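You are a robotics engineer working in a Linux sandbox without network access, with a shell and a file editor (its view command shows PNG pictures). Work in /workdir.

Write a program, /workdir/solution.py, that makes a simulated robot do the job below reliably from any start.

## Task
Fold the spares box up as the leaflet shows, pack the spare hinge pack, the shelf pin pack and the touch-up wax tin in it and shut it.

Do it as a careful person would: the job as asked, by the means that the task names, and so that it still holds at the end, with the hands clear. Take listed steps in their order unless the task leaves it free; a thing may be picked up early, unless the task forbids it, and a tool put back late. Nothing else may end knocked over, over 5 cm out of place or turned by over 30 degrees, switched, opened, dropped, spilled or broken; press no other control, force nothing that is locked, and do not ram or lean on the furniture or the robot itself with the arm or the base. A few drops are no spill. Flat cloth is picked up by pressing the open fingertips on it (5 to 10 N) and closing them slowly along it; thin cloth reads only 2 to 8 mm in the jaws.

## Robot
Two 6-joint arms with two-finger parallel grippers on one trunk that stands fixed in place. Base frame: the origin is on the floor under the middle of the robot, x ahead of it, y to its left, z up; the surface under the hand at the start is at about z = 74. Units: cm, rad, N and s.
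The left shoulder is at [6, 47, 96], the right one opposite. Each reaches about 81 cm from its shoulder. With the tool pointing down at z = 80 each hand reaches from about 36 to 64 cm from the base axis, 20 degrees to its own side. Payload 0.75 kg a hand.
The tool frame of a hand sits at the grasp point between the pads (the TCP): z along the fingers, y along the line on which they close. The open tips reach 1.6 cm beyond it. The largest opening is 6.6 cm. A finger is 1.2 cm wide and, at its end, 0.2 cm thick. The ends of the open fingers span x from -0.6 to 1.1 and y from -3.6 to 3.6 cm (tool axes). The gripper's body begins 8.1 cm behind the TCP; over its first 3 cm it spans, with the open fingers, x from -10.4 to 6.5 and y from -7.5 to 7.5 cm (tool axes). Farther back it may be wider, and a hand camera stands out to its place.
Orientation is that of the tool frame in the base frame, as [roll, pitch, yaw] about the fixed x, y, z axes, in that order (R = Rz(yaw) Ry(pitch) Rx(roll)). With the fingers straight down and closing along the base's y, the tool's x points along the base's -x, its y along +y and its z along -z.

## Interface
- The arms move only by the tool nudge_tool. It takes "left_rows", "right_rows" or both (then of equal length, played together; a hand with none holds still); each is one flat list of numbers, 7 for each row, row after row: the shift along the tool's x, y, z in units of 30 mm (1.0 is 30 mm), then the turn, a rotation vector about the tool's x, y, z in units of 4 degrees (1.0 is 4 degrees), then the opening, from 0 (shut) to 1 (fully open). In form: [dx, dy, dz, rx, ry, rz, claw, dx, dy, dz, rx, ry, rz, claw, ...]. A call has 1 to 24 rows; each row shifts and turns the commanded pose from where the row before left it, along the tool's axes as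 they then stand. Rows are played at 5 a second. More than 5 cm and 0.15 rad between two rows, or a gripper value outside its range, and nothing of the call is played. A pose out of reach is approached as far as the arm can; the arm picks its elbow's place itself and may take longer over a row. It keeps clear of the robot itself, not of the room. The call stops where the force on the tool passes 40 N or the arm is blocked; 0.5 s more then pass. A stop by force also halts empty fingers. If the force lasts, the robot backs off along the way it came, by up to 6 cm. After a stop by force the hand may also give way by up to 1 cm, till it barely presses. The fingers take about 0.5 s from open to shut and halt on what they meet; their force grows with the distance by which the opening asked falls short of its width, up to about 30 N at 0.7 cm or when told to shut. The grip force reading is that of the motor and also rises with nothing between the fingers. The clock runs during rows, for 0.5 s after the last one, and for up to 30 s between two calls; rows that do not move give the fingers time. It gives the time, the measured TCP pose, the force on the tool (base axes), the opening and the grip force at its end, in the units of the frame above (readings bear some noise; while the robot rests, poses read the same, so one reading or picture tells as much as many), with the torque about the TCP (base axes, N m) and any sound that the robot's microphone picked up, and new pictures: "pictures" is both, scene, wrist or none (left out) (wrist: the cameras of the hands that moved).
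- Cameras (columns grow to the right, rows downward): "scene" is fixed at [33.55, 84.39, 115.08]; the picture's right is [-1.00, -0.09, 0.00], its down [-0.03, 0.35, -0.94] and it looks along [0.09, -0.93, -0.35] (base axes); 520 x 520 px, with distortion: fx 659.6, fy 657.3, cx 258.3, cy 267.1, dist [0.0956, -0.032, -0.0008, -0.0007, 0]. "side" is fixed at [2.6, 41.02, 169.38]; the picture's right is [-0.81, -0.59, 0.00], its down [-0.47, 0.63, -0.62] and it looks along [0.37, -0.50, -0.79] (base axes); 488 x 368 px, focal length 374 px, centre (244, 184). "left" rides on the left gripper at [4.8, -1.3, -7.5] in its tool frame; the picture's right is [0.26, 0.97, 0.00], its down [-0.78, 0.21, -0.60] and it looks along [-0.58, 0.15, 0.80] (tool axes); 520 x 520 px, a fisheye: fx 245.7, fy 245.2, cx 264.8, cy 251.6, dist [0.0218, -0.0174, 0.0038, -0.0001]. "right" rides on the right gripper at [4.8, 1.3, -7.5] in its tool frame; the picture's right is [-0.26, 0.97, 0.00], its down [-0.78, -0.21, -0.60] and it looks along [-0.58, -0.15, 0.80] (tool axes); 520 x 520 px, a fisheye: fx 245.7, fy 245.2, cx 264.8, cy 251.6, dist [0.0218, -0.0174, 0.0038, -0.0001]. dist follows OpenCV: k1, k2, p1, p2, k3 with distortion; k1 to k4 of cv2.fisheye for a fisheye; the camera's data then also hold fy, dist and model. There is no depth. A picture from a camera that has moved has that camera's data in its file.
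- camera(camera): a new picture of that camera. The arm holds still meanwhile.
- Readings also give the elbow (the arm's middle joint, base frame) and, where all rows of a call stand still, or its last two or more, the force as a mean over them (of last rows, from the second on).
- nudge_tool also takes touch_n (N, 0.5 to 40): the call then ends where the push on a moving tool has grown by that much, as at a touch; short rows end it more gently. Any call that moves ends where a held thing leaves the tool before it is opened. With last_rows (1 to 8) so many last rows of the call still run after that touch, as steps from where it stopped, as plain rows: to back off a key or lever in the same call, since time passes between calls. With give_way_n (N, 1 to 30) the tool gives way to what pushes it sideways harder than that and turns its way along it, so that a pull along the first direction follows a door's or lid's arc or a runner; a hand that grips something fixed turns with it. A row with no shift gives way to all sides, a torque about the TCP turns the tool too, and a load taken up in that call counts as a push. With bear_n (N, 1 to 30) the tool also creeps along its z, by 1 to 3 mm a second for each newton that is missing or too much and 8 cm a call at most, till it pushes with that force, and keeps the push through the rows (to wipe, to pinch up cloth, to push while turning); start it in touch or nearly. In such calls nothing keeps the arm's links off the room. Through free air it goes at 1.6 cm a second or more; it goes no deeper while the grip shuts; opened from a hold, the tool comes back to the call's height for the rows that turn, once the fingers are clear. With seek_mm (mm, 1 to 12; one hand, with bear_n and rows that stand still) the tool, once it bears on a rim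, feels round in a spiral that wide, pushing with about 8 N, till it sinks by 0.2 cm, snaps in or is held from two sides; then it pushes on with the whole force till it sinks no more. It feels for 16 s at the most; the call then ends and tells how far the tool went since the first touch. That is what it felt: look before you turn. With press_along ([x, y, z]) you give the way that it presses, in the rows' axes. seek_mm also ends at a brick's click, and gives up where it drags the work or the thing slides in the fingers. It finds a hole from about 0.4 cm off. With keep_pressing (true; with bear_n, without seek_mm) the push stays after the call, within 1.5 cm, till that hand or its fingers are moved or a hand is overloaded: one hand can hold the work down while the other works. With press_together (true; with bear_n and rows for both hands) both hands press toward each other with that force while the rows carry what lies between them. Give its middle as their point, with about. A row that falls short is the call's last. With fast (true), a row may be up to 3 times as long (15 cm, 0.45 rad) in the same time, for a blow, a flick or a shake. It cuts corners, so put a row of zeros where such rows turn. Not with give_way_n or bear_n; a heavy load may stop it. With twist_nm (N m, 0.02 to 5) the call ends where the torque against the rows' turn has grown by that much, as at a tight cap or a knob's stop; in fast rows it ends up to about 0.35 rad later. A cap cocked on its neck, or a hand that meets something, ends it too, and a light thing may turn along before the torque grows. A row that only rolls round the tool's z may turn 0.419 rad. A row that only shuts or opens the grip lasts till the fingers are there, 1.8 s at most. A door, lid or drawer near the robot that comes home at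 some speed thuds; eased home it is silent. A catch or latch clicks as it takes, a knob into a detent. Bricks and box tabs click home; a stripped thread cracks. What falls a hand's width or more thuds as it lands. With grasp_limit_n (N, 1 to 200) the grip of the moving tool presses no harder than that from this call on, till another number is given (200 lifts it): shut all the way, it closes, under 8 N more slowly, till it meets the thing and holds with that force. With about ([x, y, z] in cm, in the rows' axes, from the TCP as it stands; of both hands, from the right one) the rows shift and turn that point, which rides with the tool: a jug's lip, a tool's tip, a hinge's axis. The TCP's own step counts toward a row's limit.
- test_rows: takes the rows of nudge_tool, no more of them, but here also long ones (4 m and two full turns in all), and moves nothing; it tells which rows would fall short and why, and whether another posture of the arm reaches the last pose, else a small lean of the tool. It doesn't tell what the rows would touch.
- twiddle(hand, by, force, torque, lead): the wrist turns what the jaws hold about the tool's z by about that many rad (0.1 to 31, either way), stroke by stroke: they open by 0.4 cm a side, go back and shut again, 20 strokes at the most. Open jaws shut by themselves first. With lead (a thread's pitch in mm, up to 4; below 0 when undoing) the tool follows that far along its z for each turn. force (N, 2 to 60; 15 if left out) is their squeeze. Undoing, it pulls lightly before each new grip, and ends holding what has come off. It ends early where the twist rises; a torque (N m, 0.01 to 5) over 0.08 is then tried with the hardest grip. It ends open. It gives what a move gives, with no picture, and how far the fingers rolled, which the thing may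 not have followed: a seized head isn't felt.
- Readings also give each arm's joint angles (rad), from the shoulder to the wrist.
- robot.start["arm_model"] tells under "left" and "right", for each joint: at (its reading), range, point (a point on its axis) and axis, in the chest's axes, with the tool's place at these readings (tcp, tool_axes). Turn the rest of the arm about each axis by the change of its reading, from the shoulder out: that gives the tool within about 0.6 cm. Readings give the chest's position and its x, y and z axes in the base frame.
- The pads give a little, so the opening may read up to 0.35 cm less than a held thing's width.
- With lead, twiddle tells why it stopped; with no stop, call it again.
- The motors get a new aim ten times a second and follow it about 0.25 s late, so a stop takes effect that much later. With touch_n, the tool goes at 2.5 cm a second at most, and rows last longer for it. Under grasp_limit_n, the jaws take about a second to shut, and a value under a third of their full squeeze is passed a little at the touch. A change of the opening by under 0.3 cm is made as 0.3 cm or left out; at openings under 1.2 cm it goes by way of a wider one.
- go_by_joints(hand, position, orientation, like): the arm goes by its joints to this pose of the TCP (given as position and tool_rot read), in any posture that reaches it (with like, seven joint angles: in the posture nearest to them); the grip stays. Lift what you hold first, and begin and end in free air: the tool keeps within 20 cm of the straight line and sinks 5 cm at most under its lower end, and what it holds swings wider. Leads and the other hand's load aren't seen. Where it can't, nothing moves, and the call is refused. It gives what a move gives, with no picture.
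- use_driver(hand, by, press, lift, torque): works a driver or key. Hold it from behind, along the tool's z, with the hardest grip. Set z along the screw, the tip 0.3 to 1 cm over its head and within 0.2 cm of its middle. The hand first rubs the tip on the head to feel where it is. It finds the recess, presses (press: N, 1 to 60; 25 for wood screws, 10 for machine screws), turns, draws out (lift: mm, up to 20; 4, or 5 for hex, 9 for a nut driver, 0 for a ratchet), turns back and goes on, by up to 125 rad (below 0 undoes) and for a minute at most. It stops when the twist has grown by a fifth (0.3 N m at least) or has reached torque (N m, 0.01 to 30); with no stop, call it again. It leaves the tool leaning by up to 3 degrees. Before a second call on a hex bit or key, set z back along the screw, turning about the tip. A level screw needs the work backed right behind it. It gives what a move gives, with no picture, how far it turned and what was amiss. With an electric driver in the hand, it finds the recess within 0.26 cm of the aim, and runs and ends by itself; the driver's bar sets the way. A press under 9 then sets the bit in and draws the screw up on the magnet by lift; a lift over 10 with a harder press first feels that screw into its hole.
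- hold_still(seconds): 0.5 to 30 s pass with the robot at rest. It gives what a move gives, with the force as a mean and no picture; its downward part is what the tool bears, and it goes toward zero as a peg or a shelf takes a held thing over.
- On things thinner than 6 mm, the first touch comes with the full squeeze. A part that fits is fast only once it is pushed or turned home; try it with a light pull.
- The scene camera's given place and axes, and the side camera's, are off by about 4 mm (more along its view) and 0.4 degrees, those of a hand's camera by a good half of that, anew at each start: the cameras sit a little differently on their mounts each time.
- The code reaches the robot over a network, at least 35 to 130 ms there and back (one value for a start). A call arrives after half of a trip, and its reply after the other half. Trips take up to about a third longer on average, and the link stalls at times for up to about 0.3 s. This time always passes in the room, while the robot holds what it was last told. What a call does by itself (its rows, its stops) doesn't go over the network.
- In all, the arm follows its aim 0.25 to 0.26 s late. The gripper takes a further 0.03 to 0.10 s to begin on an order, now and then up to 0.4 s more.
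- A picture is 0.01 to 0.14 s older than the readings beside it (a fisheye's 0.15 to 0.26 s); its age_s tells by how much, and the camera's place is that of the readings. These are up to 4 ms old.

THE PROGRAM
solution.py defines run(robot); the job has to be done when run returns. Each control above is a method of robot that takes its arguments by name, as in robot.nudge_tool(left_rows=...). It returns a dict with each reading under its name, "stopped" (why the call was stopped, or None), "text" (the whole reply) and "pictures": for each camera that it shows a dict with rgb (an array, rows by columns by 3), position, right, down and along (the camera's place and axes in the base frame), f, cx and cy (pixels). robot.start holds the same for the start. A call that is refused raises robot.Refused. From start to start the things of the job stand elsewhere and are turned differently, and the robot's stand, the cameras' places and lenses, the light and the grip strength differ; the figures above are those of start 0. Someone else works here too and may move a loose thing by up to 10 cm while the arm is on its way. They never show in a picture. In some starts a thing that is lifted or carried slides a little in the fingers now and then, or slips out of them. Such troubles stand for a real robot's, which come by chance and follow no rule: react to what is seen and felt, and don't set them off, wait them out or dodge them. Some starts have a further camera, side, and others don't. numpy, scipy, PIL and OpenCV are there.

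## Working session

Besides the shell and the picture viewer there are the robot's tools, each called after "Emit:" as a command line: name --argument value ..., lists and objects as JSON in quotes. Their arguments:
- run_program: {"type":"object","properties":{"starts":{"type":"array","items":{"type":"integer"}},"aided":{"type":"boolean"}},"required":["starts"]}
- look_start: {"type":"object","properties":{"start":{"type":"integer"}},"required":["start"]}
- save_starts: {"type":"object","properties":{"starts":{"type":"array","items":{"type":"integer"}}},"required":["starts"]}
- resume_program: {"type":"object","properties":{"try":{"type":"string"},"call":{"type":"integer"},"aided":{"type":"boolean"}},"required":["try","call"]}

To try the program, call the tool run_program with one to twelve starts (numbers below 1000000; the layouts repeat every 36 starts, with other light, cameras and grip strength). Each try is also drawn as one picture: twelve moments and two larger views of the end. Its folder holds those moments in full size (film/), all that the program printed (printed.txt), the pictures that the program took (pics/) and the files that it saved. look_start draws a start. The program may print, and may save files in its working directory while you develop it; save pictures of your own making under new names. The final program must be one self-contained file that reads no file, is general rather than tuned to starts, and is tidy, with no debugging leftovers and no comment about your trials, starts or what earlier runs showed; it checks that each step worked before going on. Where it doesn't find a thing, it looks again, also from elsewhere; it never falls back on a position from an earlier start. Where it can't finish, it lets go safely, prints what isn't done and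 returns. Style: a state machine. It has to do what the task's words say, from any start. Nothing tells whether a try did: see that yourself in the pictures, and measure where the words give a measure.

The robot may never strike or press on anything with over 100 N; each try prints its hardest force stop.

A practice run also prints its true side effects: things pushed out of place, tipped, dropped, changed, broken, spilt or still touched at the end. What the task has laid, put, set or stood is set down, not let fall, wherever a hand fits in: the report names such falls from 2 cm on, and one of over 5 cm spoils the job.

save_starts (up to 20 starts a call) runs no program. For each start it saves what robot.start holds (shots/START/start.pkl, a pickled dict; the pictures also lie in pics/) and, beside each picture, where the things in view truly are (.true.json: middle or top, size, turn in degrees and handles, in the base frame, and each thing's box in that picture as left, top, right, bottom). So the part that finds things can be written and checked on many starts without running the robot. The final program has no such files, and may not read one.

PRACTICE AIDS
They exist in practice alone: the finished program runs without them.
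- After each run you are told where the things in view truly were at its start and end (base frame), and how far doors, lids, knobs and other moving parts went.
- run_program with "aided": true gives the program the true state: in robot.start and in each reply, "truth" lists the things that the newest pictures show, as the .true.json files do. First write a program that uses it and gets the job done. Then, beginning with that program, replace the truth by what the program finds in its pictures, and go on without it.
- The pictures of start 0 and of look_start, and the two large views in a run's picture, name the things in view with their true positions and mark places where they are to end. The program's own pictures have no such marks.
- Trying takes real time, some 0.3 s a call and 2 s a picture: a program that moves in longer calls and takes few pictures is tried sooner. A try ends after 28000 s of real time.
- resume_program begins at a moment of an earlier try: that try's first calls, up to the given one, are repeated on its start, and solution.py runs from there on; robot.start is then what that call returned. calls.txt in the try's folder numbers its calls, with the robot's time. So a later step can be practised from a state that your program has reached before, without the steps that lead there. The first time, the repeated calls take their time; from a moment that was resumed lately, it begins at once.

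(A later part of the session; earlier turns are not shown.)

Emit:
run_program --starts '[45,49,51,52,53,54,59,60,63,64,65,66]'

```text
start 45: the program ran to its end; ended at 2078 s after 940 calls; force stops 0; side effects: none; picture: runs/086_start45/film.png
truly, at the start (base frame, cm): spares box middle [44.3, -9.1, 74.1], turned 7.0 degrees; spare hinge pack middle [33.2, -31.2, 75.2], turned 90.0 degrees; spares box inside top [44.3, -9.0, 74.3], turned 7.0 degrees; shelf pin pack middle [60.0, -34.9, 75.1], turned -12.0 degrees; touch-up wax tin middle [47.9, 37.9, 75.2], turned -25.0 degrees; spares box left lid wing middle [30.4, 11.8, 74.1], turned to 0.0 degrees (shut 90.0, open 0.0); spares box left back ear middle [30.7, 0.5, 74.1], turned to 0.0 degrees (shut 90.0, open 0.0); spares box lid middle [41.6, 12.8, 74.1], turned to 0.0 degrees (shut 90.0, open 0.0); spares box back wall middle [42.9, 2.1, 74.1], turned to -0.0 degrees (shut 90.0, open 0.0); spares box left front ear middle [33.5, -21.8, 74.1], turned to -0.0 degrees (shut 90.0, open 0.0); spares box front wall middle [45.7, -20.4, 74.1], turned to -0.0 degrees (shut 90.0, open 0.0); spares box wall top middle [46.1, -23.4, 74.1], turned to -0.0 degrees (shut 90.0, open 0.0); spares box lid flap middle [40.3, 23.1, 74.1], turned to 0.0 degrees (shut 90.0, open 0.0); spares box inner wall middle [46.5, -26.3, 74.1], turned to -0.0 degrees (shut 90.0, open 0.0); spares box left side middle [32.1, -10.7, 74.1], turned to 0.0 degrees (shut 90.0, open 0.0); spares box right lid wing middle [52.7, 14.5, 74.1], turned to 0.0 degrees (shut 90.0, open 0.0)
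truly, at the end (base frame, cm): spares box middle [38.5, -7.6, 74.1], turned -5.0 degrees; spare hinge pack middle [42.2, -8.1, 75.5], turned -94.0 degrees; spares box inside top [38.6, -7.4, 74.3], turned -5.0 degrees; shelf pin pack middle [34.5, -10.8, 75.4], turned 86.0 degrees; touch-up wax tin middle [35.0, -3.7, 75.5], turned -88.0 degrees; spares box wall top middle [37.9, -15.9, 79.5], turned to 81.0 degrees (shut 90.0, open 0.0); spares box left front ear middle [31.2, -15.4, 76.8], turned to 89.6 degrees (shut 90.0, open 0.0); spares box front wall middle [37.9, -16.2, 76.8], turned to 89.5 degrees (shut 90.0, open 0.0); spares box inner wall middle [37.9, -15.5, 76.9], turned to 98.2 degrees (shut 90.0, open 0.0); spares box lid flap middle [37.9, -15.1, 77.0], turned to 86.5 degrees (shut 90.0, open 0.0); spares box right front ear middle [44.6, -16.4, 76.8], turned to 89.6 degrees (shut 90.0, open 0.0); spares box lid middle [38.6, -6.9, 79.3], turned to 93.2 degrees (shut 90.0, open 0.0); spares box left side middle [28.9, -6.8, 76.8], turned to 89.4 degrees (shut 90.0, open 0.0); spares box left lid wing middle [29.5, -6.5, 77.3], turned to 93.0 degrees (shut 90.0, open 0.0); spares box right lid wing middle [47.7, -7.9, 77.2], turned to 90.1 degrees (shut 90.0, open 0.0); spares box right side middle [48.2, -8.3, 76.8], turned to 89.4 degrees (shut 90.0, open 0.0)
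truly, parts that move: spares box left lid wing turns from 90 (shut) to 0 (open) degrees: 0 at the start, 0 to 157 on the way, 93 at the end; spares box left back ear turns from 90 (shut) to 0 (open) degrees: 0 at the start, -45.1 to 141.5 on the way, 89.5 at the end; spares box lid turns from 90 (shut) to 0 (open) degrees: 0 at the start, -1.6 to 93.2 on the way, 93.2 at the end; spares box back wall turns from 90 (shut) to 0 (open) degrees: -0 at the start, -0.2 to 90.5 on the way, 87.7 at the end; spares box left front ear turns from 90 (shut) to 0 (open) degrees: -0 at the start, -45.1 to 142.8 on the way, 89.6 at the end; spares box front wall turns from 90 (shut) to 0 (open) degrees: -0 at the start, -0.8 to 90.5 on the way, 89.5 at the end; spares box wall top turns from 90 (shut) to 0 (open) degrees: -0 at the start, -0 to 105.3 on the way, 81 at the end; spares box lid flap turns from 90 (shut) to 0 (open) degrees: 0 at the start, -11.9 to 124.5 on the way, 86.5 at the end

start 49: the program ran to its end; ended at 1947 s after 892 calls; force stops 0; side effects: none; picture: runs/086_start49/film.png
truly, at the start (base frame, cm): spares box middle [43.3, -8.9, 74.1], turned 15.0 degrees; spare hinge pack middle [54.2, -34.3, 75.2], turned 38.0 degrees; spares box inside top [43.2, -8.7, 74.3], turned 15.0 degrees; shelf pin pack middle [30.1, -32.2, 75.1], turned 115.0 degrees; touch-up wax tin middle [41.2, 35.4, 75.2], turned 143.0 degrees; spares box lid middle [37.5, 12.5, 74.1], turned to 0.0 degrees (shut 90.0, open 0.0); spares box left lid wing middle [26.6, 9.9, 74.1], turned to 0.0 degrees (shut 90.0, open 0.0); spares box back wall middle [40.3, 2.0, 74.1], turned to -0.0 degrees (shut 90.0, open 0.0); spares box left back ear middle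 [28.5, -1.2, 74.1], turned to 0.0 degrees (shut 90.0, open 0.0); spares box lid flap middle [34.8, 22.5, 74.1], turned to 0.0 degrees (shut 90.0, open 0.0); spares box right lid wing middle [48.3, 15.7, 74.1], turned to 0.0 degrees (shut 90.0, open 0.0); spares box left front ear middle [34.3, -23.0, 74.1], turned to -0.0 degrees (shut 90.0, open 0.0); spares box right back ear middle [52.2, 5.2, 74.1], turned to 0.0 degrees (shut 90.0, open 0.0); spares box front wall middle [46.2, -19.8, 74.1], turned to -0.0 degrees (shut 90.0, open 0.0); spares box left side middle [31.4, -12.1, 74.1], turned to 0.0 degrees (shut 90.0, open 0.0); spares box wall top middle [47.0, -22.7, 74.1], turned to -0.0 degrees (shut 90.0, open 0.0)
truly, at the end (base frame, cm): spares box middle [39.0, -5.0, 74.1], turned 0.0 degrees; spare hinge pack middle [42.4, -4.5, 75.5], turned 90.0 degrees; spares box inside top [39.0, -4.8, 74.3], turned 0.0 degrees; shelf pin pack middle [35.0, -8.5, 75.4], turned 89.0 degrees; touch-up wax tin middle [35.3, -1.3, 75.5], turned 74.0 degrees; spares box wall top middle [38.9, -13.3, 79.5], turned to 82.6 degrees (shut 90.0, open 0.0); spares box left front ear middle [32.2, -13.3, 76.8], turned to 89.6 degrees (shut 90.0, open 0.0); spares box front wall middle [38.9, -13.7, 76.8], turned to 89.5 degrees (shut 90.0, open 0.0); spares box inner wall middle [38.9, -13.0, 76.9], turned to 96.6 degrees (shut 90.0, open 0.0); spares box lid flap middle [38.9, -12.5, 76.9], turned to 86.3 degrees (shut 90.0, open 0.0); spares box left side middle [29.3, -4.9, 76.8], turned to 89.6 degrees (shut 90.0, open 0.0); spares box left lid wing middle [29.9, -4.5, 77.2], turned to 92.5 degrees (shut 90.0, open 0.0); spares box lid middle [39.0, -4.3, 79.3], turned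 to 93.5 degrees (shut 90.0, open 0.0); spares box left back ear middle [32.3, 3.4, 76.8], turned to 89.5 degrees (shut 90.0, open 0.0); spares box back wall middle [39.0, 3.8, 76.8], turned to 87.7 degrees (shut 90.0, open 0.0); spares box right lid wing middle [48.0, -4.6, 77.2], turned to 95.0 degrees (shut 90.0, open 0.0)
truly, parts that move: spares box lid turns from 90 (shut) to 0 (open) degrees: 0 at the start, -1.7 to 93.5 on the way, 93.5 at the end; spares box left lid wing turns from 90 (shut) to 0 (open) degrees: 0 at the start, 0 to 155.6 on the way, 92.5 at the end; spares box back wall turns from 90 (shut) to 0 (open) degrees: -0 at the start, -0.1 to 90.5 on the way, 87.7 at the end; spares box left back ear turns from 90 (shut) to 0 (open) degrees: 0 at the start, -41.4 to 146.2 on the way, 89.5 at the end; spares box lid flap turns from 90 (shut) to 0 (open) degrees: 0 at the start, -12.4 to 122.8 on the way, 86.3 at the end; spares box right lid wing turns from 90 (shut) to 0 (open) degrees: 0 at the start, 0 to 160.2 on the way, 95 at the end; spares box left front ear turns from 90 (shut) to 0 (open) degrees: -0 at the start, -41.4 to 143.5 on the way, 89.6 at the end; spares box right back ear turns from 90 (shut) to 0 (open) degrees: 0 at the start, -34.5 to 146.8 on the way, 89.5 at the end
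ears: can't make out the near front ear

start 51: the program ran to its end; ended at 2092 s after 986 calls; force stops 1, the hardest at 40 N; side effects: none; picture: runs/086_start51/film.png
truly, at the start (base frame, cm): spares box middle [41.2, -15.9, 74.1], turned 25.0 degrees; spare hinge pack middle [54.2, -40.2, 75.2], turned -63.0 degrees; spares box inside top [41.1, -15.7, 74.3], turned 25.0 degrees; shelf pin pack middle [30.0, -42.4, 75.1], turned 71.0 degrees; touch-up wax tin middle [48.4, 27.4, 75.2], turned 35.0 degrees; spares box lid middle [32.0, 4.2, 74.1], turned to 0.0 degrees (shut 90.0, open 0.0); spares box left lid wing middle [21.6, -0.1, 74.1], turned to 0.0 degrees (shut 90.0, open 0.0); spares box back wall middle [36.5, -5.6, 74.1], turned to -0.0 degrees (shut 90.0, open 0.0); spares box left back ear middle [25.3, -10.8, 74.1], turned to 0.0 degrees (shut 90.0, open 0.0); spares box lid flap middle [27.6, 13.6, 74.1], turned to 0.0 degrees (shut 90.0, open 0.0); spares box right lid wing middle [42.1, 9.2, 74.1], turned to 0.0 degrees (shut 90.0, open 0.0); spares box right back ear middle [47.7, -0.5, 74.1], turned to 0.0 degrees (shut 90.0, open 0.0); spares box left front ear middle [34.7, -31.2, 74.1], turned to -0.0 degrees (shut 90.0, open 0.0); spares box left side middle [30.0, -21.0, 74.1], turned to 0.0 degrees (shut 90.0, open 0.0); spares box inner wall middle [48.4, -31.6, 74.1], turned to -0.0 degrees (shut 90.0, open 0.0); spares box wall top middle [47.2, -28.9, 74.1], turned to -0.0 degrees (shut 90.0, open 0.0)
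truly, at the end (base frame, cm): spares box middle [32.4, -2.3, 74.1], turned -1.0 degrees; spare hinge pack middle [36.2, -2.2, 75.5], turned 89.0 degrees; spares box inside top [32.4, -2.1, 74.3], turned -1.0 degrees; shelf pin pack middle [28.4, -6.5, 75.4], turned 89.0 degrees; touch-up wax tin middle [28.6, 1.4, 75.5], turned -44.0 degrees; spares box wall top middle [32.2, -10.6, 79.5], turned to 87.3 degrees (shut 90.0, open 0.0); spares box front wall middle [32.2, -11.0, 76.8], turned to 89.5 degrees (shut 90.0, open 0.0); spares box inner wall middle [32.2, -10.2, 76.9], turned to 91.9 degrees (shut 90.0, open 0.0); spares box left front ear middle [25.5, -10.5, 76.8], turned to 89.6 degrees (shut 90.0, open 0.0); spares box lid flap middle [32.2, -9.8, 76.9], turned to 86.2 degrees (shut 90.0, open 0.0); spares box back wall middle [32.6, 6.5, 76.8], turned to 87.7 degrees (shut 90.0, open 0.0); spares box left back ear middle [25.9, 6.2, 76.8], turned to 89.5 degrees (shut 90.0, open 0.0); spares box right back ear middle [39.3, 5.9, 76.8], turned to 89.5 degrees (shut 90.0, open 0.0); spares box lid middle [32.4, -1.6, 79.3], turned to 93.6 degrees (shut 90.0, open 0.0); spares box left side middle [22.7, -2.0, 76.8], turned to 89.7 degrees (shut 90.0, open 0.0); spares box left lid wing middle [23.3, -1.6, 77.2], turned to 93.1 degrees (shut 90.0, open 0.0)
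truly, parts that move: spares box lid turns from 90 (shut) to 0 (open) degrees: 0 at the start, -2.1 to 93.6 on the way, 93.6 at the end; spares box left lid wing turns from 90 (shut) to 0 (open) degrees: 0 at the start, 0 to 156.5 on the way, 93.1 at the end; spares box back wall turns from 90 (shut) to 0 (open) degrees: -0 at the start, -0.4 to 90.5 on the way, 87.7 at the end; spares box left back ear turns from 90 (shut) to 0 (open) degrees: 0 at the start, -53.4 to 148.7 on the way, 89.5 at the end; spares box lid flap turns from 90 (shut) to 0 (open) degrees: 0 at the start, -12.6 to 126.9 on the way, 86.2 at the end; spares box right lid wing turns from 90 (shut) to 0 (open) degrees: 0 at the start, 0 to 160.5 on the way, 95.2 at the end; spares box right back ear turns from 90 (shut) to 0 (open) degrees: 0 at the start, -27.9 to 146.4 on the way, 89.5 at the end; spares box left front ear turns from 90 (shut) to 0 (open) degrees: -0 at the start, -53.4 to 143.9 on the way, 89.6 at the end
lid_flaps: the box won't go where there is room
lid_flaps: the box has been moved
pack: stopped in row 10 (right hand): the force on the tool passed its limit at 40 N (the readings are from after the stop); the commanded pose is now the measured one

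start 52: the program ran to its end; ended at 2152 s after 995 calls; force stops 0; side effects: none; picture: runs/086_start52/film.png
truly, at the start (base frame, cm): spares box middle [37.0, -13.6, 74.1], turned -10.0 degrees; spare hinge pack middle [35.1, -39.8, 75.2], turned 116.0 degrees; spares box inside top [37.0, -13.4, 74.3], turned -10.0 degrees; shelf pin pack middle [52.8, -31.7, 75.1], turned 153.0 degrees; touch-up wax tin middle [32.9, 26.7, 75.2], turned -63.0 degrees; spares box inner wall middle [33.9, -30.5, 74.1], turned to -0.0 degrees (shut 90.0, open 0.0); spares box wall top middle [34.4, -27.7, 74.1], turned to -0.0 degrees (shut 90.0, open 0.0); spares box front wall middle [35.0, -24.7, 74.1], turned to -0.0 degrees (shut 90.0, open 0.0); spares box left back ear middle [26.9, -0.3, 74.1], turned to 0.0 degrees (shut 90.0, open 0.0); spares box right front ear middle [47.1, -26.9, 74.1], turned to -0.0 degrees (shut 90.0, open 0.0); spares box back wall middle [39.0, -2.4, 74.1], turned to -0.0 degrees (shut 90.0, open 0.0); spares box left lid wing middle [30.0, 10.6, 74.1], turned to 0.0 degrees (shut 90.0, open 0.0); spares box left side middle [24.9, -11.3, 74.1], turned to 0.0 degrees (shut 90.0, open 0.0); spares box left front ear middle [22.9, -22.4, 74.1], turned to -0.0 degrees (shut 90.0, open 0.0); spares box lid middle [41.0, 8.2, 74.1], turned to 0.0 degrees (shut 90.0, open 0.0); spares box right side middle [49.1, -15.8, 74.1], turned to 0.0 degrees (shut 90.0, open 0.0)
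truly, at the end (base frame, cm): spares box middle [37.8, -7.7, 74.1], turned -5.0 degrees; spare hinge pack middle [41.5, -7.7, 75.5], turned -95.0 degrees; spares box inside top [37.8, -7.5, 74.3], turned -5.0 degrees; shelf pin pack middle [33.6, -10.8, 75.4], turned -95.0 degrees; touch-up wax tin middle [34.5, -3.3, 75.5], turned -165.0 degrees; spares box wall top middle [37.0, -16.0, 79.5], turned to 79.2 degrees (shut 90.0, open 0.0); spares box front wall middle [37.0, -16.3, 76.8], turned to 89.6 degrees (shut 90.0, open 0.0); spares box left front ear middle [30.3, -15.3, 76.8], turned to 89.6 degrees (shut 90.0, open 0.0); spares box inner wall middle [37.1, -15.6, 77.0], turned to 99.8 degrees (shut 90.0, open 0.0); spares box lid flap middle [37.1, -15.1, 76.7], turned to 85.7 degrees (shut 90.0, open 0.0); spares box lid middle [37.9, -7.0, 79.2], turned to 94.1 degrees (shut 90.0, open 0.0); spares box left side middle [28.2, -6.7, 76.8], turned to 89.6 degrees (shut 90.0, open 0.0); spares box left lid wing middle [28.7, -6.4, 77.1], turned to 90.3 degrees (shut 90.0, open 0.0); spares box right lid wing middle [46.9, -8.1, 77.1], turned to 93.9 degrees (shut 90.0, open 0.0); spares box right side middle [47.4, -8.6, 76.8], turned to 89.6 degrees (shut 90.0, open 0.0); spares box left back ear middle [31.9, 1.3, 76.8], turned to 89.7 degrees (shut 90.0, open 0.0)
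truly, parts that move: spares box inner wall turns from 90 (shut) to 0 (open) degrees: -0 at the start, -0 to 110 on the way, 99.8 at the end; spares box wall top turns from 90 (shut) to 0 (open) degrees: -0 at the start, -0 to 93.6 on the way, 79.2 at the end; spares box front wall turns from 90 (shut) to 0 (open) degrees: -0 at the start, -0.4 to 90.5 on the way, 89.6 at the end; spares box left back ear turns from 90 (shut) to 0 (open) degrees: 0 at the start, -68.9 to 142.1 on the way, 89.7 at the end; spares box right front ear turns from 90 (shut) to 0 (open) degrees: -0 at the start, -34.8 to 142.3 on the way, 89.6 at the end; spares box back wall turns from 90 (shut) to 0 (open) degrees: -0 at the start, -0.5 to 90.5 on the way, 87.7 at the end; spares box left lid wing turns from 90 (shut) to 0 (open) degrees: 0 at the start, 0 to 151.7 on the way, 90.3 at the end; spares box left side turns from 90 (shut) to 0 (open) degrees: 0 at the start, 0 to 157.9 on the way, 89.6 at the end

start 53: the program ran to its end; ended at 1932 s after 901 calls; force stops 0; side effects: none; picture: runs/086_start53/film.png
truly, at the start (base frame, cm): spares box middle [41.3, -3.6, 74.1], turned -9.0 degrees; spare hinge pack middle [61.0, -34.5, 75.2], turned -5.0 degrees; spares box inside top [41.3, -3.5, 74.3], turned -9.0 degrees; shelf pin pack middle [45.0, -40.3, 75.1], turned -68.0 degrees; touch-up wax tin middle [36.6, 37.4, 75.2], turned -105.0 degrees; spares box left back ear middle [30.9, 9.4, 74.1], turned to 0.0 degrees (shut 90.0, open 0.0); spares box inner wall middle [38.6, -20.7, 74.1], turned to -0.0 degrees (shut 90.0, open 0.0); spares box back wall middle [43.1, 7.6, 74.1], turned to -0.0 degrees (shut 90.0, open 0.0); spares box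 left side middle [29.1, -1.7, 74.1], turned to 0.0 degrees (shut 90.0, open 0.0); spares box wall top middle [39.0, -17.8, 74.1], turned to -0.0 degrees (shut 90.0, open 0.0); spares box front wall middle [39.5, -14.8, 74.1], turned to -0.0 degrees (shut 90.0, open 0.0); spares box right front ear middle [51.6, -16.7, 74.1], turned to -0.0 degrees (shut 90.0, open 0.0); spares box left lid wing middle [33.7, 20.3, 74.1], turned to 0.0 degrees (shut 90.0, open 0.0); spares box lid middle [44.8, 18.2, 74.1], turned to 0.0 degrees (shut 90.0, open 0.0); spares box left front ear middle [27.4, -12.8, 74.1], turned to -0.0 degrees (shut 90.0, open 0.0); spares box right back ear middle [55.2, 5.5, 74.1], turned to 0.0 degrees (shut 90.0, open 0.0)
truly, at the end (base frame, cm): spares box middle [38.8, -4.8, 74.1], turned -1.0 degrees; spare hinge pack middle [42.5, -4.7, 75.5], turned 85.0 degrees; spares box inside top [38.8, -4.6, 74.3], turned -1.0 degrees; shelf pin pack middle [35.1, -8.0, 75.4], turned 89.0 degrees; touch-up wax tin middle [35.1, -0.9, 75.5], turned 178.0 degrees; spares box wall top middle [38.7, -13.2, 79.5], turned to 83.7 degrees (shut 90.0, open 0.0); spares box left front ear middle [32.0, -13.1, 76.8], turned to 89.6 degrees (shut 90.0, open 0.0); spares box front wall middle [38.7, -13.5, 76.8], turned to 89.5 degrees (shut 90.0, open 0.0); spares box inner wall middle [38.7, -12.8, 76.9], turned to 95.5 degrees (shut 90.0, open 0.0); spares box lid flap middle [38.7, -12.3, 76.7], turned to 85.9 degrees (shut 90.0, open 0.0); spares box right front ear middle [45.4, -13.2, 76.8], turned to 89.6 degrees (shut 90.0, open 0.0); spares box left side middle [29.1, -4.7, 76.8], turned to 89.7 degrees (shut 90.0, open 0.0); spares box left lid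 wing middle [29.7, -4.3, 77.1], turned to 92.0 degrees (shut 90.0, open 0.0); spares box lid middle [38.8, -4.1, 79.2], turned to 94.0 degrees (shut 90.0, open 0.0); spares box left back ear middle [32.2, 3.6, 76.8], turned to 89.5 degrees (shut 90.0, open 0.0); spares box back wall middle [38.9, 3.9, 76.8], turned to 87.8 degrees (shut 90.0, open 0.0)
truly, parts that move: spares box left back ear turns from 90 (shut) to 0 (open) degrees: 0 at the start, -63.8 to 143.5 on the way, 89.5 at the end; spares box inner wall turns from 90 (shut) to 0 (open) degrees: -0 at the start, -0 to 109.3 on the way, 95.5 at the end; spares box back wall turns from 90 (shut) to 0 (open) degrees: -0 at the start, -0.1 to 90.5 on the way, 87.8 at the end; spares box left side turns from 90 (shut) to 0 (open) degrees: 0 at the start, 0 to 156.4 on the way, 89.7 at the end; spares box wall top turns from 90 (shut) to 0 (open) degrees: -0 at the start, -0.1 to 103 on the way, 83.7 at the end; spares box front wall turns from 90 (shut) to 0 (open) degrees: -0 at the start, -0.6 to 90.5 on the way, 89.5 at the end; spares box right front ear turns from 90 (shut) to 0 (open) degrees: -0 at the start, -27.9 to 144.4 on the way, 89.6 at the end; spares box left lid wing turns from 90 (shut) to 0 (open) degrees: 0 at the start, 0 to 154.6 on the way, 92 at the end

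start 54: the program ran to its end; ended at 1930 s after 913 calls; force stops 1, the hardest at 40 N; side effects: none; picture: runs/086_start54/film.png
truly, at the start (base frame, cm): spares box middle [36.7, -9.2, 74.1], turned 9.0 degrees; spare hinge pack middle [49.9, -36.2, 75.2], turned -118.0 degrees; spares box inside top [36.6, -9.0, 74.3], turned 9.0 degrees; shelf pin pack middle [30.2, -35.1, 75.1], turned 154.0 degrees; touch-up wax tin middle [39.2, 42.9, 75.2], turned -127.0 degrees; spares box back wall middle [35.0, 2.0, 74.1], turned to -0.0 degrees (shut 90.0, open 0.0); spares box lid middle [33.4, 12.7, 74.1], turned to 0.0 degrees (shut 90.0, open 0.0); spares box right lid wing middle [44.4, 14.7, 74.1], turned to 0.0 degrees (shut 90.0, open 0.0); spares box right back ear middle [47.1, 3.8, 74.1], turned to 0.0 degrees (shut 90.0, open 0.0); spares box left lid wing middle [22.2, 11.4, 74.1], turned to 0.0 degrees (shut 90.0, open 0.0); spares box left back ear middle [22.8, 0.1, 74.1], turned to 0.0 degrees (shut 90.0, open 0.0); spares box inner wall middle [39.3, -26.2, 74.1], turned to -0.0 degrees (shut 90.0, open 0.0); spares box lid flap middle [31.8, 22.9, 74.1], turned to 0.0 degrees (shut 90.0, open 0.0); spares box wall top middle [38.8, -23.3, 74.1], turned to -0.0 degrees (shut 90.0, open 0.0); spares box right side middle [48.9, -7.3, 74.1], turned to 0.0 degrees (shut 90.0, open 0.0); spares box left side middle [24.5, -11.0, 74.1], turned to 0.0 degrees (shut 90.0, open 0.0)
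truly, at the end (base frame, cm): spares box middle [38.7, -4.6, 74.1], turned -1.0 degrees; spare hinge pack middle [42.3, -4.7, 75.5], turned -91.0 degrees; spares box inside top [38.7, -4.4, 74.3], turned -1.0 degrees; shelf pin pack middle [34.8, -7.9, 75.4], turned -90.0 degrees; touch-up wax tin middle [34.7, -1.3, 75.5], turned 141.0 degrees; spares box wall top middle [38.7, -12.9, 79.5], turned to 83.0 degrees (shut 90.0, open 0.0); spares box left front ear middle [31.9, -12.8, 76.8], turned to 89.6 degrees (shut 90.0, open 0.0); spares box front wall middle [38.7, -13.2, 76.8], turned to 89.5 degrees (shut 90.0, open 0.0); spares box inner wall middle [38.7, -12.5, 76.9], turned to 96.2 degrees (shut 90.0, open 0.0); spares box lid flap middle [38.7, -12.1, 76.9], turned to 86.2 degrees (shut 90.0, open 0.0); spares box left side middle [29.1, -4.5, 76.8], turned to 89.8 degrees (shut 90.0, open 0.0); spares box left lid wing middle [29.6, -4.1, 77.2], turned to 92.3 degrees (shut 90.0, open 0.0); spares box lid middle [38.8, -3.9, 79.3], turned to 93.6 degrees (shut 90.0, open 0.0); spares box left back ear middle [32.1, 3.9, 76.8], turned to 89.5 degrees (shut 90.0, open 0.0); spares box back wall middle [38.8, 4.2, 76.8], turned to 87.7 degrees (shut 90.0, open 0.0); spares box right lid wing middle [47.9, -4.2, 77.2], turned to 91.7 degrees (shut 90.0, open 0.0)
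truly, parts that move: spares box back wall turns from 90 (shut) to 0 (open) degrees: -0 at the start, -0.2 to 90.5 on the way, 87.7 at the end; spares box lid turns from 90 (shut) to 0 (open) degrees: 0 at the start, -2.2 to 93.6 on the way, 93.6 at the end; spares box right lid wing turns from 90 (shut) to 0 (open) degrees: 0 at the start, 0 to 155 on the way, 91.7 at the end; spares box right back ear turns from 90 (shut) to 0 (open) degrees: 0 at the start, -27.9 to 143.9 on the way, 89.5 at the end; spares box left lid wing turns from 90 (shut) to 0 (open) degrees: 0 at the start, 0 to 155.5 on the way, 92.3 at the end; spares box left back ear turns from 90 (shut) to 0 (open) degrees: 0 at the start, -64.5 to 145 on the way, 89.5 at the end; spares box inner wall turns from 90 (shut) to 0 (open) degrees: -0 at the start, -0 to 109.7 on the way, 96.2 at the end; spares box lid flap turns from 90 (shut) to 0 (open) degrees: 0 at the start, -11.8 to 130.4 on the way, 86.2 at the end
sides: stopped in row 13 (right hand): the force on the tool passed its limit at 40 N (the readings are from after the stop); the commanded pose is now the measured one
sides: the box won't go where there is room

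start 59: the program ran to its end; ended at 2115 s after 966 calls; force stops 1, the hardest at 40 N; side effects: none; picture: runs/086_start59/film.png
truly, at the start (base frame, cm): spares box middle [34.3, -10.2, 74.1], turned -25.0 degrees; spare hinge pack middle [51.5, -36.9, 75.2], turned -121.0 degrees; spares box inside top [34.3, -10.0, 74.3], turned -25.0 degrees; shelf pin pack middle [36.0, -37.3, 75.1], turned 76.0 degrees; touch-up wax tin middle [37.8, 32.5, 75.2], turned 141.0 degrees; spares box left back ear middle [27.8, 5.2, 74.1], turned to 0.0 degrees (shut 90.0, open 0.0); spares box left lid wing middle [33.5, 14.9, 74.1], turned to 0.0 degrees (shut 90.0, open 0.0); spares box back wall middle [39.0, 0.1, 74.1], turned to -0.0 degrees (shut 90.0, open 0.0); spares box lid middle [43.6, 9.9, 74.1], turned to 0.0 degrees (shut 90.0, open 0.0); spares box left side middle [23.1, -5.0, 74.1], turned to 0.0 degrees (shut 90.0, open 0.0); spares box lid flap middle [47.9, 19.3, 74.1], turned to 0.0 degrees (shut 90.0, open 0.0); spares box right lid wing middle [53.9, 5.5, 74.1], turned to 0.0 degrees (shut 90.0, open 0.0); spares box right back ear middle [50.2, -5.2, 74.1], turned to 0.0 degrees (shut 90.0, open 0.0); spares box right front ear middle [40.7, -25.6, 74.1], turned to -0.0 degrees (shut 90.0, open 0.0); spares box inner wall middle [27.0, -25.8, 74.1], turned to -0.0 degrees (shut 90.0, open 0.0); spares box wall top middle [28.2, -23.2, 74.1], turned to -0.0 degrees (shut 90.0, open 0.0)
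truly, at the end (base frame, cm): spares box middle [39.0, -4.8, 74.1], turned 0.0 degrees; spare hinge pack middle [42.7, -5.0, 75.5], turned -90.0 degrees; spares box inside top [39.0, -4.7, 74.3], turned 0.0 degrees; shelf pin pack middle [34.9, -8.2, 75.4], turned 89.0 degrees; touch-up wax tin middle [35.1, -1.0, 75.5], turned 44.0 degrees; spares box wall top middle [38.9, -13.2, 79.5], turned to 83.6 degrees (shut 90.0, open 0.0); spares box left front ear middle [32.2, -13.2, 76.8], turned to 89.6 degrees (shut 90.0, open 0.0); spares box front wall middle [38.9, -13.5, 76.8], turned to 89.5 degrees (shut 90.0, open 0.0); spares box inner wall middle [38.9, -12.8, 76.9], turned to 95.6 degrees (shut 90.0, open 0.0); spares box lid flap middle [38.9, -12.4, 76.7], turned to 85.9 degrees (shut 90.0, open 0.0); spares box right front ear middle [45.6, -13.2, 76.8], turned to 89.6 degrees (shut 90.0, open 0.0); spares box left side middle [29.3, -4.8, 76.8], turned to 89.6 degrees (shut 90.0, open 0.0); spares box left lid wing middle [29.8, -4.4, 77.1], turned to 90.8 degrees (shut 90.0, open 0.0); spares box lid middle [39.0, -4.1, 79.2], turned to 94.0 degrees (shut 90.0, open 0.0); spares box left back ear middle [32.2, 3.5, 76.8], turned to 89.5 degrees (shut 90.0, open 0.0); spares box back wall middle [39.0, 3.9, 76.8], turned to 87.9 degrees (shut 90.0, open 0.0)
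truly, parts that move: spares box left back ear turns from 90 (shut) to 0 (open) degrees: 0 at the start, -47.2 to 142.3 on the way, 89.5 at the end; spares box left lid wing turns from 90 (shut) to 0 (open) degrees: 0 at the start, 0 to 153.2 on the way, 90.8 at the end; spares box back wall turns from 90 (shut) to 0 (open) degrees: -0 at the start, -0.4 to 90.5 on the way, 87.9 at the end; spares box lid turns from 90 (shut) to 0 (open) degrees: 0 at the start, -1.7 to 94 on the way, 94 at the end; spares box left side turns from 90 (shut) to 0 (open) degrees: 0 at the start, 0 to 151.5 on the way, 89.6 at the end; spares box lid flap turns from 90 (shut) to 0 (open) degrees: 0 at the start, -12.8 to 126.2 on the way, 85.9 at the end; spares box right lid wing turns from 90 (shut) to 0 (open) degrees: 0 at the start, 0 to 158.2 on the way, 93.7 at the end; spares box right back ear turns from 90 (shut) to 0 (open) degrees: 0 at the start, -69.8 to 146.5 on the way, 89.5 at the end
sides: stopped in row 7 (right hand): the force on the tool passed its limit at 40 N (the readings are from after the stop); the commanded pose is now the measured one
pack: a hand fell short

start 60: the program ran to its end; ended at 2003 s after 928 calls; force stops 0; side effects: none; picture: runs/086_start60/film.png
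truly, at the start (base frame, cm): spares box middle [35.6, -7.6, 74.1], turned -4.0 degrees; spare hinge pack middle [59.3, -30.2, 75.2], turned -140.0 degrees; spares box inside top [35.6, -7.4, 74.3], turned -4.0 degrees; shelf pin pack middle [38.6, -55.0, 75.1], turned 3.0 degrees; touch-up wax tin middle [46.1, 37.6, 75.2], turned -54.0 degrees; spares box back wall middle [36.3, 3.7, 74.1], turned to -0.0 degrees (shut 90.0, open 0.0); spares box lid middle [37.0, 14.5, 74.1], turned to 0.0 degrees (shut 90.0, open 0.0); spares box left back ear middle [24.1, 4.5, 74.1], turned to 0.0 degrees (shut 90.0, open 0.0); spares box left lid wing middle [25.8, 15.6, 74.1], turned to 0.0 degrees (shut 90.0, open 0.0); spares box right back ear middle [48.6, 2.9, 74.1], turned to 0.0 degrees (shut 90.0, open 0.0); spares box right lid wing middle [48.3, 14.1, 74.1], turned to 0.0 degrees (shut 90.0, open 0.0); spares box inner wall middle [34.5, -24.8, 74.1], turned to -0.0 degrees (shut 90.0, open 0.0); spares box wall top middle [34.7, -21.9, 74.1], turned to -0.0 degrees (shut 90.0, open 0.0); spares box left side middle [23.3, -6.8, 74.1], turned to 0.0 degrees (shut 90.0, open 0.0); spares box lid flap middle [37.7, 24.8, 74.1], turned to 0.0 degrees (shut 90.0, open 0.0); spares box front wall middle [34.9, -18.9, 74.1], turned to -0.0 degrees (shut 90.0, open 0.0)
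truly, at the end (base frame, cm): spares box middle [37.0, -7.7, 74.1], turned -8.0 degrees; spare hinge pack middle [40.5, -8.5, 75.5], turned 82.0 degrees; spares box inside top [37.0, -7.5, 74.3], turned -8.0 degrees; shelf pin pack middle [32.8, -10.7, 75.4], turned 83.0 degrees; touch-up wax tin middle [33.7, -3.9, 75.5], turned -124.0 degrees; spares box wall top middle [35.9, -16.0, 79.5], turned to 83.7 degrees (shut 90.0, open 0.0); spares box front wall middle [35.9, -16.3, 76.8], turned to 89.5 degrees (shut 90.0, open 0.0); spares box left front ear middle [29.2, -15.1, 76.8], turned to 89.6 degrees (shut 90.0, open 0.0); spares box inner wall middle [35.9, -15.6, 76.9], turned to 95.4 degrees (shut 90.0, open 0.0); spares box lid flap middle [36.0, -15.1, 76.7], turned to 85.7 degrees (shut 90.0, open 0.0); spares box lid middle [37.1, -7.0, 79.2], turned to 94.1 degrees (shut 90.0, open 0.0); spares box left side middle [27.4, -6.4, 76.8], turned to 89.6 degrees (shut 90.0, open 0.0); spares box left lid wing middle [28.0, -6.0, 77.1], turned to 92.3 degrees (shut 90.0, open 0.0); spares box right side middle [46.6, -9.0, 76.8], turned to 89.6 degrees (shut 90.0, open 0.0); spares box right lid wing middle [46.1, -8.5, 77.1], turned to 91.4 degrees (shut 90.0, open 0.0); spares box left back ear middle [31.5, 1.5, 76.8], turned to 89.5 degrees (shut 90.0, open 0.0)
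truly, parts that move: spares box back wall turns from 90 (shut) to 0 (open) degrees: -0 at the start, -0.6 to 90.5 on the way, 87.8 at the end; spares box lid turns from 90 (shut) to 0 (open) degrees: 0 at the start, -1.6 to 94.1 on the way, 94.1 at the end; spares box left back ear turns from 90 (shut) to 0 (open) degrees: 0 at the start, -54.2 to 144.2 on the way, 89.5 at the end; spares box left lid wing turns from 90 (shut) to 0 (open) degrees: 0 at the start, 0 to 155.3 on the way, 92.3 at the end; spares box right back ear turns from 90 (shut) to 0 (open) degrees: 0 at the start, -27.9 to 146.4 on the way, 89.5 at the end; spares box right lid wing turns from 90 (shut) to 0 (open) degrees: 0 at the start, 0 to 154 on the way, 91.4 at the end; spares box inner wall turns from 90 (shut) to 0 (open) degrees: -0 at the start, -0 to 109.3 on the way, 95.4 at the end; spares box wall top turns from 90 (shut) to 0 (open) degrees: -0 at the start, -0 to 111.1 on the way, 83.7 at the end
pack: no free way for the right hand to [41. -8. 75.]
pack: no free way for the right hand to [41. -8. 75.]

start 63: the program ran to its end; ended at 1939 s after 913 calls; force stops 0; side effects: none; picture: runs/086_start63/film.png
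truly, at the start (base frame, cm): spares box middle [40.8, 0.4, 74.1], turned -4.0 degrees; spare hinge pack middle [48.2, -32.6, 75.2], turned -168.0 degrees; spares box inside top [40.9, 0.5, 74.3], turned -4.0 degrees; shelf pin pack middle [29.2, -29.3, 75.1], turned -116.0 degrees; touch-up wax tin middle [56.6, 37.1, 75.2], turned -66.0 degrees; spares box left back ear middle [29.4, 12.5, 74.1], turned to 0.0 degrees (shut 90.0, open 0.0); spares box back wall middle [41.7, 11.7, 74.1], turned to -0.0 degrees (shut 90.0, open 0.0); spares box left side middle [28.6, 1.3, 74.1], turned to 0.0 degrees (shut 90.0, open 0.0); spares box left lid wing middle [31.3, 23.6, 74.1], turned to 0.0 degrees (shut 90.0, open 0.0); spares box lid middle [42.5, 22.4, 74.1], turned to 0.0 degrees (shut 90.0, open 0.0); spares box inner wall middle [39.6, -16.8, 74.1], turned to -0.0 degrees (shut 90.0, open 0.0); spares box wall top middle [39.8, -13.9, 74.1], turned to -0.0 degrees (shut 90.0, open 0.0); spares box front wall middle [40.0, -10.9, 74.1], turned to -0.0 degrees (shut 90.0, open 0.0); spares box right back ear middle [54.0, 10.7, 74.1], turned to 0.0 degrees (shut 90.0, open 0.0); spares box left front ear middle [27.7, -9.9, 74.1], turned to -0.0 degrees (shut 90.0, open 0.0); spares box lid flap middle [43.3, 32.8, 74.1], turned to 0.0 degrees (shut 90.0, open 0.0)
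truly, at the end (base frame, cm): spares box middle [39.4, -7.0, 74.1], turned -3.0 degrees; spare hinge pack middle [43.0, -7.2, 75.5], turned -93.0 degrees; spares box inside top [39.4, -6.8, 74.3], turned -3.0 degrees; shelf pin pack middle [35.3, -9.9, 75.4], turned -93.0 degrees; touch-up wax tin middle [35.8, -3.4, 75.5], turned 177.0 degrees; spares box wall top middle [38.9, -15.3, 79.5], turned to 78.3 degrees (shut 90.0, open 0.0); spares box left front ear middle [32.2, -15.0, 76.8], turned to 89.6 degrees (shut 90.0, open 0.0); spares box front wall middle [38.9, -15.7, 76.8], turned to 89.6 degrees (shut 90.0, open 0.0); spares box inner wall middle [38.9, -15.0, 77.0], turned to 100.7 degrees (shut 90.0, open 0.0); spares box lid flap middle [39.0, -14.5, 76.8], turned to 85.9 degrees (shut 90.0, open 0.0); spares box right front ear middle [45.7, -15.7, 76.8], turned to 89.6 degrees (shut 90.0, open 0.0); spares box left side middle [29.7, -6.5, 76.8], turned to 89.7 degrees (shut 90.0, open 0.0); spares box lid middle [39.4, -6.3, 79.2], turned to 93.9 degrees (shut 90.0, open 0.0); spares box left lid wing middle [30.3, -6.1, 77.1], turned to 93.3 degrees (shut 90.0, open 0.0); spares box right lid wing middle [48.5, -7.1, 77.1], turned to 91.6 degrees (shut 90.0, open 0.0); spares box right side middle [49.0, -7.5, 76.8], turned to 89.6 degrees (shut 90.0, open 0.0)
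truly, parts that move: spares box left back ear turns from 90 (shut) to 0 (open) degrees: 0 at the start, -48 to 144.4 on the way, 89.5 at the end; spares box back wall turns from 90 (shut) to 0 (open) degrees: -0 at the start, -0.5 to 90.5 on the way, 87.7 at the end; spares box left side turns from 90 (shut) to 0 (open) degrees: 0 at the start, 0 to 151.7 on the way, 89.7 at the end; spares box left lid wing turns from 90 (shut) to 0 (open) degrees: 0 at the start, 0 to 157.1 on the way, 93.3 at the end; spares box lid turns from 90 (shut) to 0 (open) degrees: 0 at the start, -2.1 to 93.9 on the way, 93.9 at the end; spares box inner wall turns from 90 (shut) to 0 (open) degrees: -0 at the start, -0 to 109.7 on the way, 100.7 at the end; spares box wall top turns from 90 (shut) to 0 (open) degrees: -0 at the start, -0 to 104.9 on the way, 78.3 at the end; spares box front wall turns from 90 (shut) to 0 (open) degrees: -0 at the start, -0.2 to 90.5 on the way, 89.6 at the end

start 64: the program ran to its end; ended at 1457 s after 694 calls; force stops 5, the hardest at 55 N; side effects: none; picture: runs/086_start64/film.png
truly, at the start (base frame, cm): spares box middle [35.5, -9.3, 74.1], turned -4.0 degrees; spare hinge pack middle [50.3, -45.3, 75.2], turned 134.0 degrees; spares box inside top [35.5, -9.2, 74.3], turned -4.0 degrees; shelf pin pack middle [30.2, -36.9, 75.1], turned -112.0 degrees; touch-up wax tin middle [58.2, 34.5, 75.2], turned 99.0 degrees; spares box back wall middle [36.3, 2.0, 74.1], turned to -0.0 degrees (shut 90.0, open 0.0); spares box lid middle [37.0, 12.8, 74.1], turned to 0.0 degrees (shut 90.0, open 0.0); spares box left back ear middle [24.0, 2.8, 74.1], turned to 0.0 degrees (shut 90.0, open 0.0); spares box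 left lid wing middle [25.8, 13.9, 74.1], turned to 0.0 degrees (shut 90.0, open 0.0); spares box right back ear middle [48.6, 1.1, 74.1], turned to 0.0 degrees (shut 90.0, open 0.0); spares box inner wall middle [34.3, -26.5, 74.1], turned to -0.0 degrees (shut 90.0, open 0.0); spares box right lid wing middle [48.3, 12.3, 74.1], turned to 0.0 degrees (shut 90.0, open 0.0); spares box wall top middle [34.5, -23.6, 74.1], turned to -0.0 degrees (shut 90.0, open 0.0); spares box left side middle [23.2, -8.5, 74.1], turned to 0.0 degrees (shut 90.0, open 0.0); spares box lid flap middle [37.8, 23.1, 74.1], turned to 0.0 degrees (shut 90.0, open 0.0); spares box front wall middle [34.7, -20.6, 74.1], turned to -0.0 degrees (shut 90.0, open 0.0)
truly, at the end (base frame, cm): spares box middle [38.8, -1.9, 74.1], turned 2.0 degrees; spare hinge pack middle [51.4, -51.3, 75.2], turned 134.0 degrees; spares box inside top [38.8, -1.7, 74.3], turned 2.0 degrees; shelf pin pack middle [30.3, -51.2, 75.1], turned -112.0 degrees; touch-up wax tin middle [58.2, 34.5, 75.2], turned 99.0 degrees; spares box lid flap middle [37.5, 30.6, 74.2], turned to 0.0 degrees (shut 90.0, open 0.0); spares box left lid wing middle [26.7, 20.1, 74.2], turned to 0.1 degrees (shut 90.0, open 0.0); spares box lid middle [37.9, 20.2, 74.2], turned to -0.0 degrees (shut 90.0, open 0.0); spares box wall top middle [39.3, -13.8, 78.5], turned to 62.5 degrees (shut 90.0, open 0.0); spares box inner wall middle [39.2, -11.4, 80.1], turned to 39.0 degrees (shut 90.0, open 0.0); spares box right lid wing middle [49.2, 21.0, 74.2], turned to 0.1 degrees (shut 90.0, open 0.0); spares box left front ear middle [32.5, -10.6, 76.8], turned to 87.6 degrees (shut 90.0, open 0.0); spares box front wall middle [39.2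, -12.2, 76.2], turned to 50.1 degrees (shut 90.0, open 0.0); spares box back wall middle [38.4, 9.4, 74.2], turned to 0.0 degrees (shut 90.0, open 0.0); spares box left back ear middle [31.8, 6.3, 76.8], turned to 87.4 degrees (shut 90.0, open 0.0); spares box right front ear middle [45.9, -10.1, 76.9], turned to 86.8 degrees (shut 90.0, open 0.0)
truly, parts that move: spares box back wall turns from 90 (shut) to 0 (open) degrees: -0 at the start, -0.4 to 0.3 on the way, 0 at the end; spares box lid turns from 90 (shut) to 0 (open) degrees: 0 at the start, -0.2 to 0.2 on the way, -0 at the end; spares box left back ear turns from 90 (shut) to 0 (open) degrees: 0 at the start, -49.2 to 147.3 on the way, 87.4 at the end; spares box left lid wing turns from 90 (shut) to 0 (open) degrees: 0 at the start, 0 to 0.2 on the way, 0.1 at the end; spares box right back ear turns from 90 (shut) to 0 (open) degrees: 0 at the start, -33.9 to 144.8 on the way, 85.7 at the end; spares box inner wall turns from 90 (shut) to 0 (open) degrees: -0 at the start, -0 to 75.5 on the way, 39 at the end; spares box right lid wing turns from 90 (shut) to 0 (open) degrees: 0 at the start, 0 to 0.1 on the way, 0.1 at the end; spares box wall top turns from 90 (shut) to 0 (open) degrees: -0 at the start, -0 to 105.8 on the way, 62.5 at the end
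sides: a hand fell short
sides: a hand fell short
front_wall: stopped in row 6 (right hand): the force on the tool passed its limit at 55 N (the readings are from after the stop); the commanded pose is now the measured one
front_wall: stopped in row 6 (right hand): the force on the tool passed its limit at 54 N (the readings are from after the stop); the commanded pose is now the measured one
front_wall: stopped in row 6 (right hand): the force on the tool passed its limit at 46 N (the readings are from after the stop); the commanded pose is now the measured one
front_wall: stopped in row 6 (right hand): the force on the tool passed its limit at 50 N (the readings are from after the stop); the commanded pose is now the measured one
front_wall: stopped in row 6 (right hand): the force on the tool passed its limit at 44 N (the readings are from after the stop); the commanded pose is now the measured one
Not done: front wall, back wall, lid flaps, pack, lift lid, shut, tuck, check

start 65: the program ran to its end; ended at 2132 s after 1004 calls; force stops 0; side effects: none; picture: runs/086_start65/film.png
truly, at the start (base frame, cm): spares box middle [37.7, -8.2, 74.1], turned 24.0 degrees; spare hinge pack middle [42.0, -37.6, 75.2], turned -15.0 degrees; spares box inside top [37.6, -8.0, 74.3], turned 24.0 degrees; shelf pin pack middle [36.9, -47.5, 75.1], turned -21.0 degrees; touch-up wax tin middle [57.3, 35.6, 75.2], turned -146.0 degrees; spares box back wall middle [33.0, 2.1, 74.1], turned to -0.0 degrees (shut 90.0, open 0.0); spares box lid middle [28.6, 12.0, 74.1], turned to 0.0 degrees (shut 90.0, open 0.0); spares box left back ear middle [21.8, -3.0, 74.1], turned to 0.0 degrees (shut 90.0, open 0.0); spares box left lid wing middle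 [18.2, 7.6, 74.1], turned to 0.0 degrees (shut 90.0, open 0.0); spares box left front ear middle [31.1, -23.5, 74.1], turned to -0.0 degrees (shut 90.0, open 0.0); spares box front wall middle [42.3, -18.5, 74.1], turned to -0.0 degrees (shut 90.0, open 0.0); spares box wall top middle [43.6, -21.3, 74.1], turned to -0.0 degrees (shut 90.0, open 0.0); spares box inner wall middle [44.8, -23.9, 74.1], turned to -0.0 degrees (shut 90.0, open 0.0); spares box right back ear middle [44.2, 7.1, 74.1], turned to 0.0 degrees (shut 90.0, open 0.0); spares box right lid wing middle [38.7, 16.9, 74.1], turned to 0.0 degrees (shut 90.0, open 0.0); spares box left side middle [26.4, -13.3, 74.1], turned to 0.0 degrees (shut 90.0, open 0.0)
truly, at the end (base frame, cm): spares box middle [38.6, -8.3, 74.1], turned -3.0 degrees; spare hinge pack middle [42.2, -8.3, 75.5], turned 87.0 degrees; spares box inside top [38.6, -8.2, 74.3], turned -3.0 degrees; shelf pin pack middle [34.6, -11.5, 75.4], turned 87.0 degrees; touch-up wax tin middle [35.0, -4.8, 75.5], turned 145.0 degrees; spares box wall top middle [38.1, -16.7, 79.5], turned to 81.3 degrees (shut 90.0, open 0.0); spares box left front ear middle [31.4, -16.3, 76.8], turned to 89.6 degrees (shut 90.0, open 0.0); spares box front wall middle [38.1, -17.0, 76.8], turned to 89.5 degrees (shut 90.0, open 0.0); spares box inner wall middle [38.2, -16.3, 76.9], turned to 97.8 degrees (shut 90.0, open 0.0); spares box lid flap middle [38.2, -15.9, 76.6], turned to 85.7 degrees (shut 90.0, open 0.0); spares box right front ear middle [44.9, -17.1, 76.8], turned to 89.6 degrees (shut 90.0, open 0.0); spares box lid middle [38.7, -7.7, 79.1], turned to 94.1 degrees (shut 90.0, open 0.0); spares box left side middle [29.0, -7.8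, 76.8], turned to 89.6 degrees (shut 90.0, open 0.0); spares box left lid wing middle [29.5, -7.4, 77.1], turned to 91.7 degrees (shut 90.0, open 0.0); spares box right lid wing middle [47.7, -8.4, 77.1], turned to 93.3 degrees (shut 90.0, open 0.0); spares box right side middle [48.3, -8.9, 76.8], turned to 89.6 degrees (shut 90.0, open 0.0)
truly, parts that move: spares box back wall turns from 90 (shut) to 0 (open) degrees: -0 at the start, -0.2 to 90.5 on the way, 88.1 at the end; spares box lid turns from 90 (shut) to 0 (open) degrees: 0 at the start, -1.6 to 94.1 on the way, 94.1 at the end; spares box left back ear turns from 90 (shut) to 0 (open) degrees: 0 at the start, -52.7 to 144.7 on the way, 89.5 at the end; spares box left lid wing turns from 90 (shut) to 0 (open) degrees: 0 at the start, 0 to 154 on the way, 91.7 at the end; spares box left front ear turns from 90 (shut) to 0 (open) degrees: -0 at the start, -52.8 to 139.8 on the way, 89.6 at the end; spares box front wall turns from 90 (shut) to 0 (open) degrees: -0 at the start, -0.2 to 90.5 on the way, 89.5 at the end; spares box wall top turns from 90 (shut) to 0 (open) degrees: -0 at the start, -0 to 105.7 on the way, 81.3 at the end; spares box inner wall turns from 90 (shut) to 0 (open) degrees: -0 at the start, -0 to 109.7 on the way, 97.8 at the end

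start 66: the program ran to its end; ended at 2280 s after 1077 calls; force stops 1, the hardest at 47 N; side effects: none; picture: runs/086_start66/film.png
truly, at the start (base frame, cm): spares box middle [28.9, -13.2, 74.1], turned 13.0 degrees; spare hinge pack middle [55.8, -29.8, 75.2], turned -98.0 degrees; spares box inside top [28.9, -13.0, 74.3], turned 13.0 degrees; shelf pin pack middle [34.2, -43.8, 75.1], turned 70.0 degrees; touch-up wax tin middle [33.7, 39.0, 75.2], turned 102.0 degrees; spares box right back ear middle [38.3, 0.6, 74.1], turned to 0.0 degrees (shut 90.0, open 0.0); spares box right lid wing middle [34.7, 11.3, 74.1], turned to 0.0 degrees (shut 90.0, open 0.0); spares box back wall middle [26.3, -2.2, 74.1], turned to -0.0 degrees (shut 90.0, open 0.0); spares box lid middle [23.8, 8.3, 74.1], turned to 0.0 degrees (shut 90.0, open 0.0); spares box right side middle [40.9, -10.4, 74.1], turned to 0.0 degrees (shut 90.0, open 0.0); spares box lid flap middle [21.4, 18.4, 74.1], turned to 0.0 degrees (shut 90.0, open 0.0); spares box left back ear middle [14.4, -5.1, 74.1], turned to 0.0 degrees (shut 90.0, open 0.0); spares box left lid wing middle [12.8, 6.1, 74.1], turned to 0.0 degrees (shut 90.0, open 0.0); spares box inner wall middle [32.9, -30.0, 74.1], turned to -0.0 degrees (shut 90.0, open 0.0); box leaflet middle [65.8, 3.1, 87.3], turned -95.0 degrees; spares box wall top middle [32.2, -27.1, 74.1], turned to -0.0 degrees (shut 90.0, open 0.0)
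truly, at the end (base frame, cm): spares box middle [39.0, -4.8, 74.1], turned -1.0 degrees; spare hinge pack middle [42.6, -4.9, 75.5], turned -91.0 degrees; spares box inside top [39.0, -4.6, 74.3], turned -1.0 degrees; shelf pin pack middle [35.1, -8.2, 75.4], turned 89.0 degrees; touch-up wax tin middle [35.1, -1.2, 75.5], turned 27.0 degrees; spares box wall top middle [38.9, -13.1, 79.5], turned to 81.0 degrees (shut 90.0, open 0.0); spares box left front ear middle [32.1, -13.0, 76.8], turned to 89.6 degrees (shut 90.0, open 0.0); spares box front wall middle [38.9, -13.5, 76.8], turned to 89.5 degrees (shut 90.0, open 0.0); spares box inner wall middle [38.9, -12.8, 76.9], turned to 98.2 degrees (shut 90.0, open 0.0); spares box lid flap middle [38.9, -12.3, 76.6], turned to 85.5 degrees (shut 90.0, open 0.0); spares box left side middle [29.3, -4.7, 76.8], turned to 89.8 degrees (shut 90.0, open 0.0); spares box left lid wing middle [29.9, -4.2, 77.1], turned to 93.4 degrees (shut 90.0, open 0.0); spares box lid middle [39.0, -4.1, 79.1], turned to 94.3 degrees (shut 90.0, open 0.0); spares box left back ear middle [32.3, 3.6, 76.8], turned to 89.5 degrees (shut 90.0, open 0.0); spares box back wall middle [39.1, 4.0, 76.8], turned to 87.7 degrees (shut 90.0, open 0.0); spares box right side middle [48.6, -4.9, 76.8], turned to 89.8 degrees (shut 90.0, open 0.0)
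truly, parts that move: spares box right back ear turns from 90 (shut) to 0 (open) degrees: 0 at the start, -69.1 to 147.4 on the way, 89.5 at the end; spares box right lid wing turns from 90 (shut) to 0 (open) degrees: 0 at the start, 0 to 153.3 on the way, 91 at the end; spares box back wall turns from 90 (shut) to 0 (open) degrees: -0 at the start, -0.5 to 90.5 on the way, 87.7 at the end; spares box lid turns from 90 (shut) to 0 (open) degrees: 0 at the start, -2.1 to 94.3 on the way, 94.3 at the end; spares box right side turns from 90 (shut) to 0 (open) degrees: 0 at the start, 0 to 158.1 on the way, 89.8 at the end; spares box lid flap turns from 90 (shut) to 0 (open) degrees: 0 at the start, -12.5 to 125.7 on the way, 85.5 at the end; spares box left back ear turns from 90 (shut) to 0 (open) degrees: 0 at the start, -67.3 to 145.7 on the way, 89.5 at the end; spares box left lid wing turns from 90 (shut) to 0 (open) degrees: 0 at the start, 0 to 157.3 on the way, 93.4 at the end
front_wall: can't make out the front wall and the inner wall
front_wall: stopped in row 4 (right hand): the force on the tool passed its limit at 47 N (the readings are from after the stop); the commanded pose is now the measured one
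```

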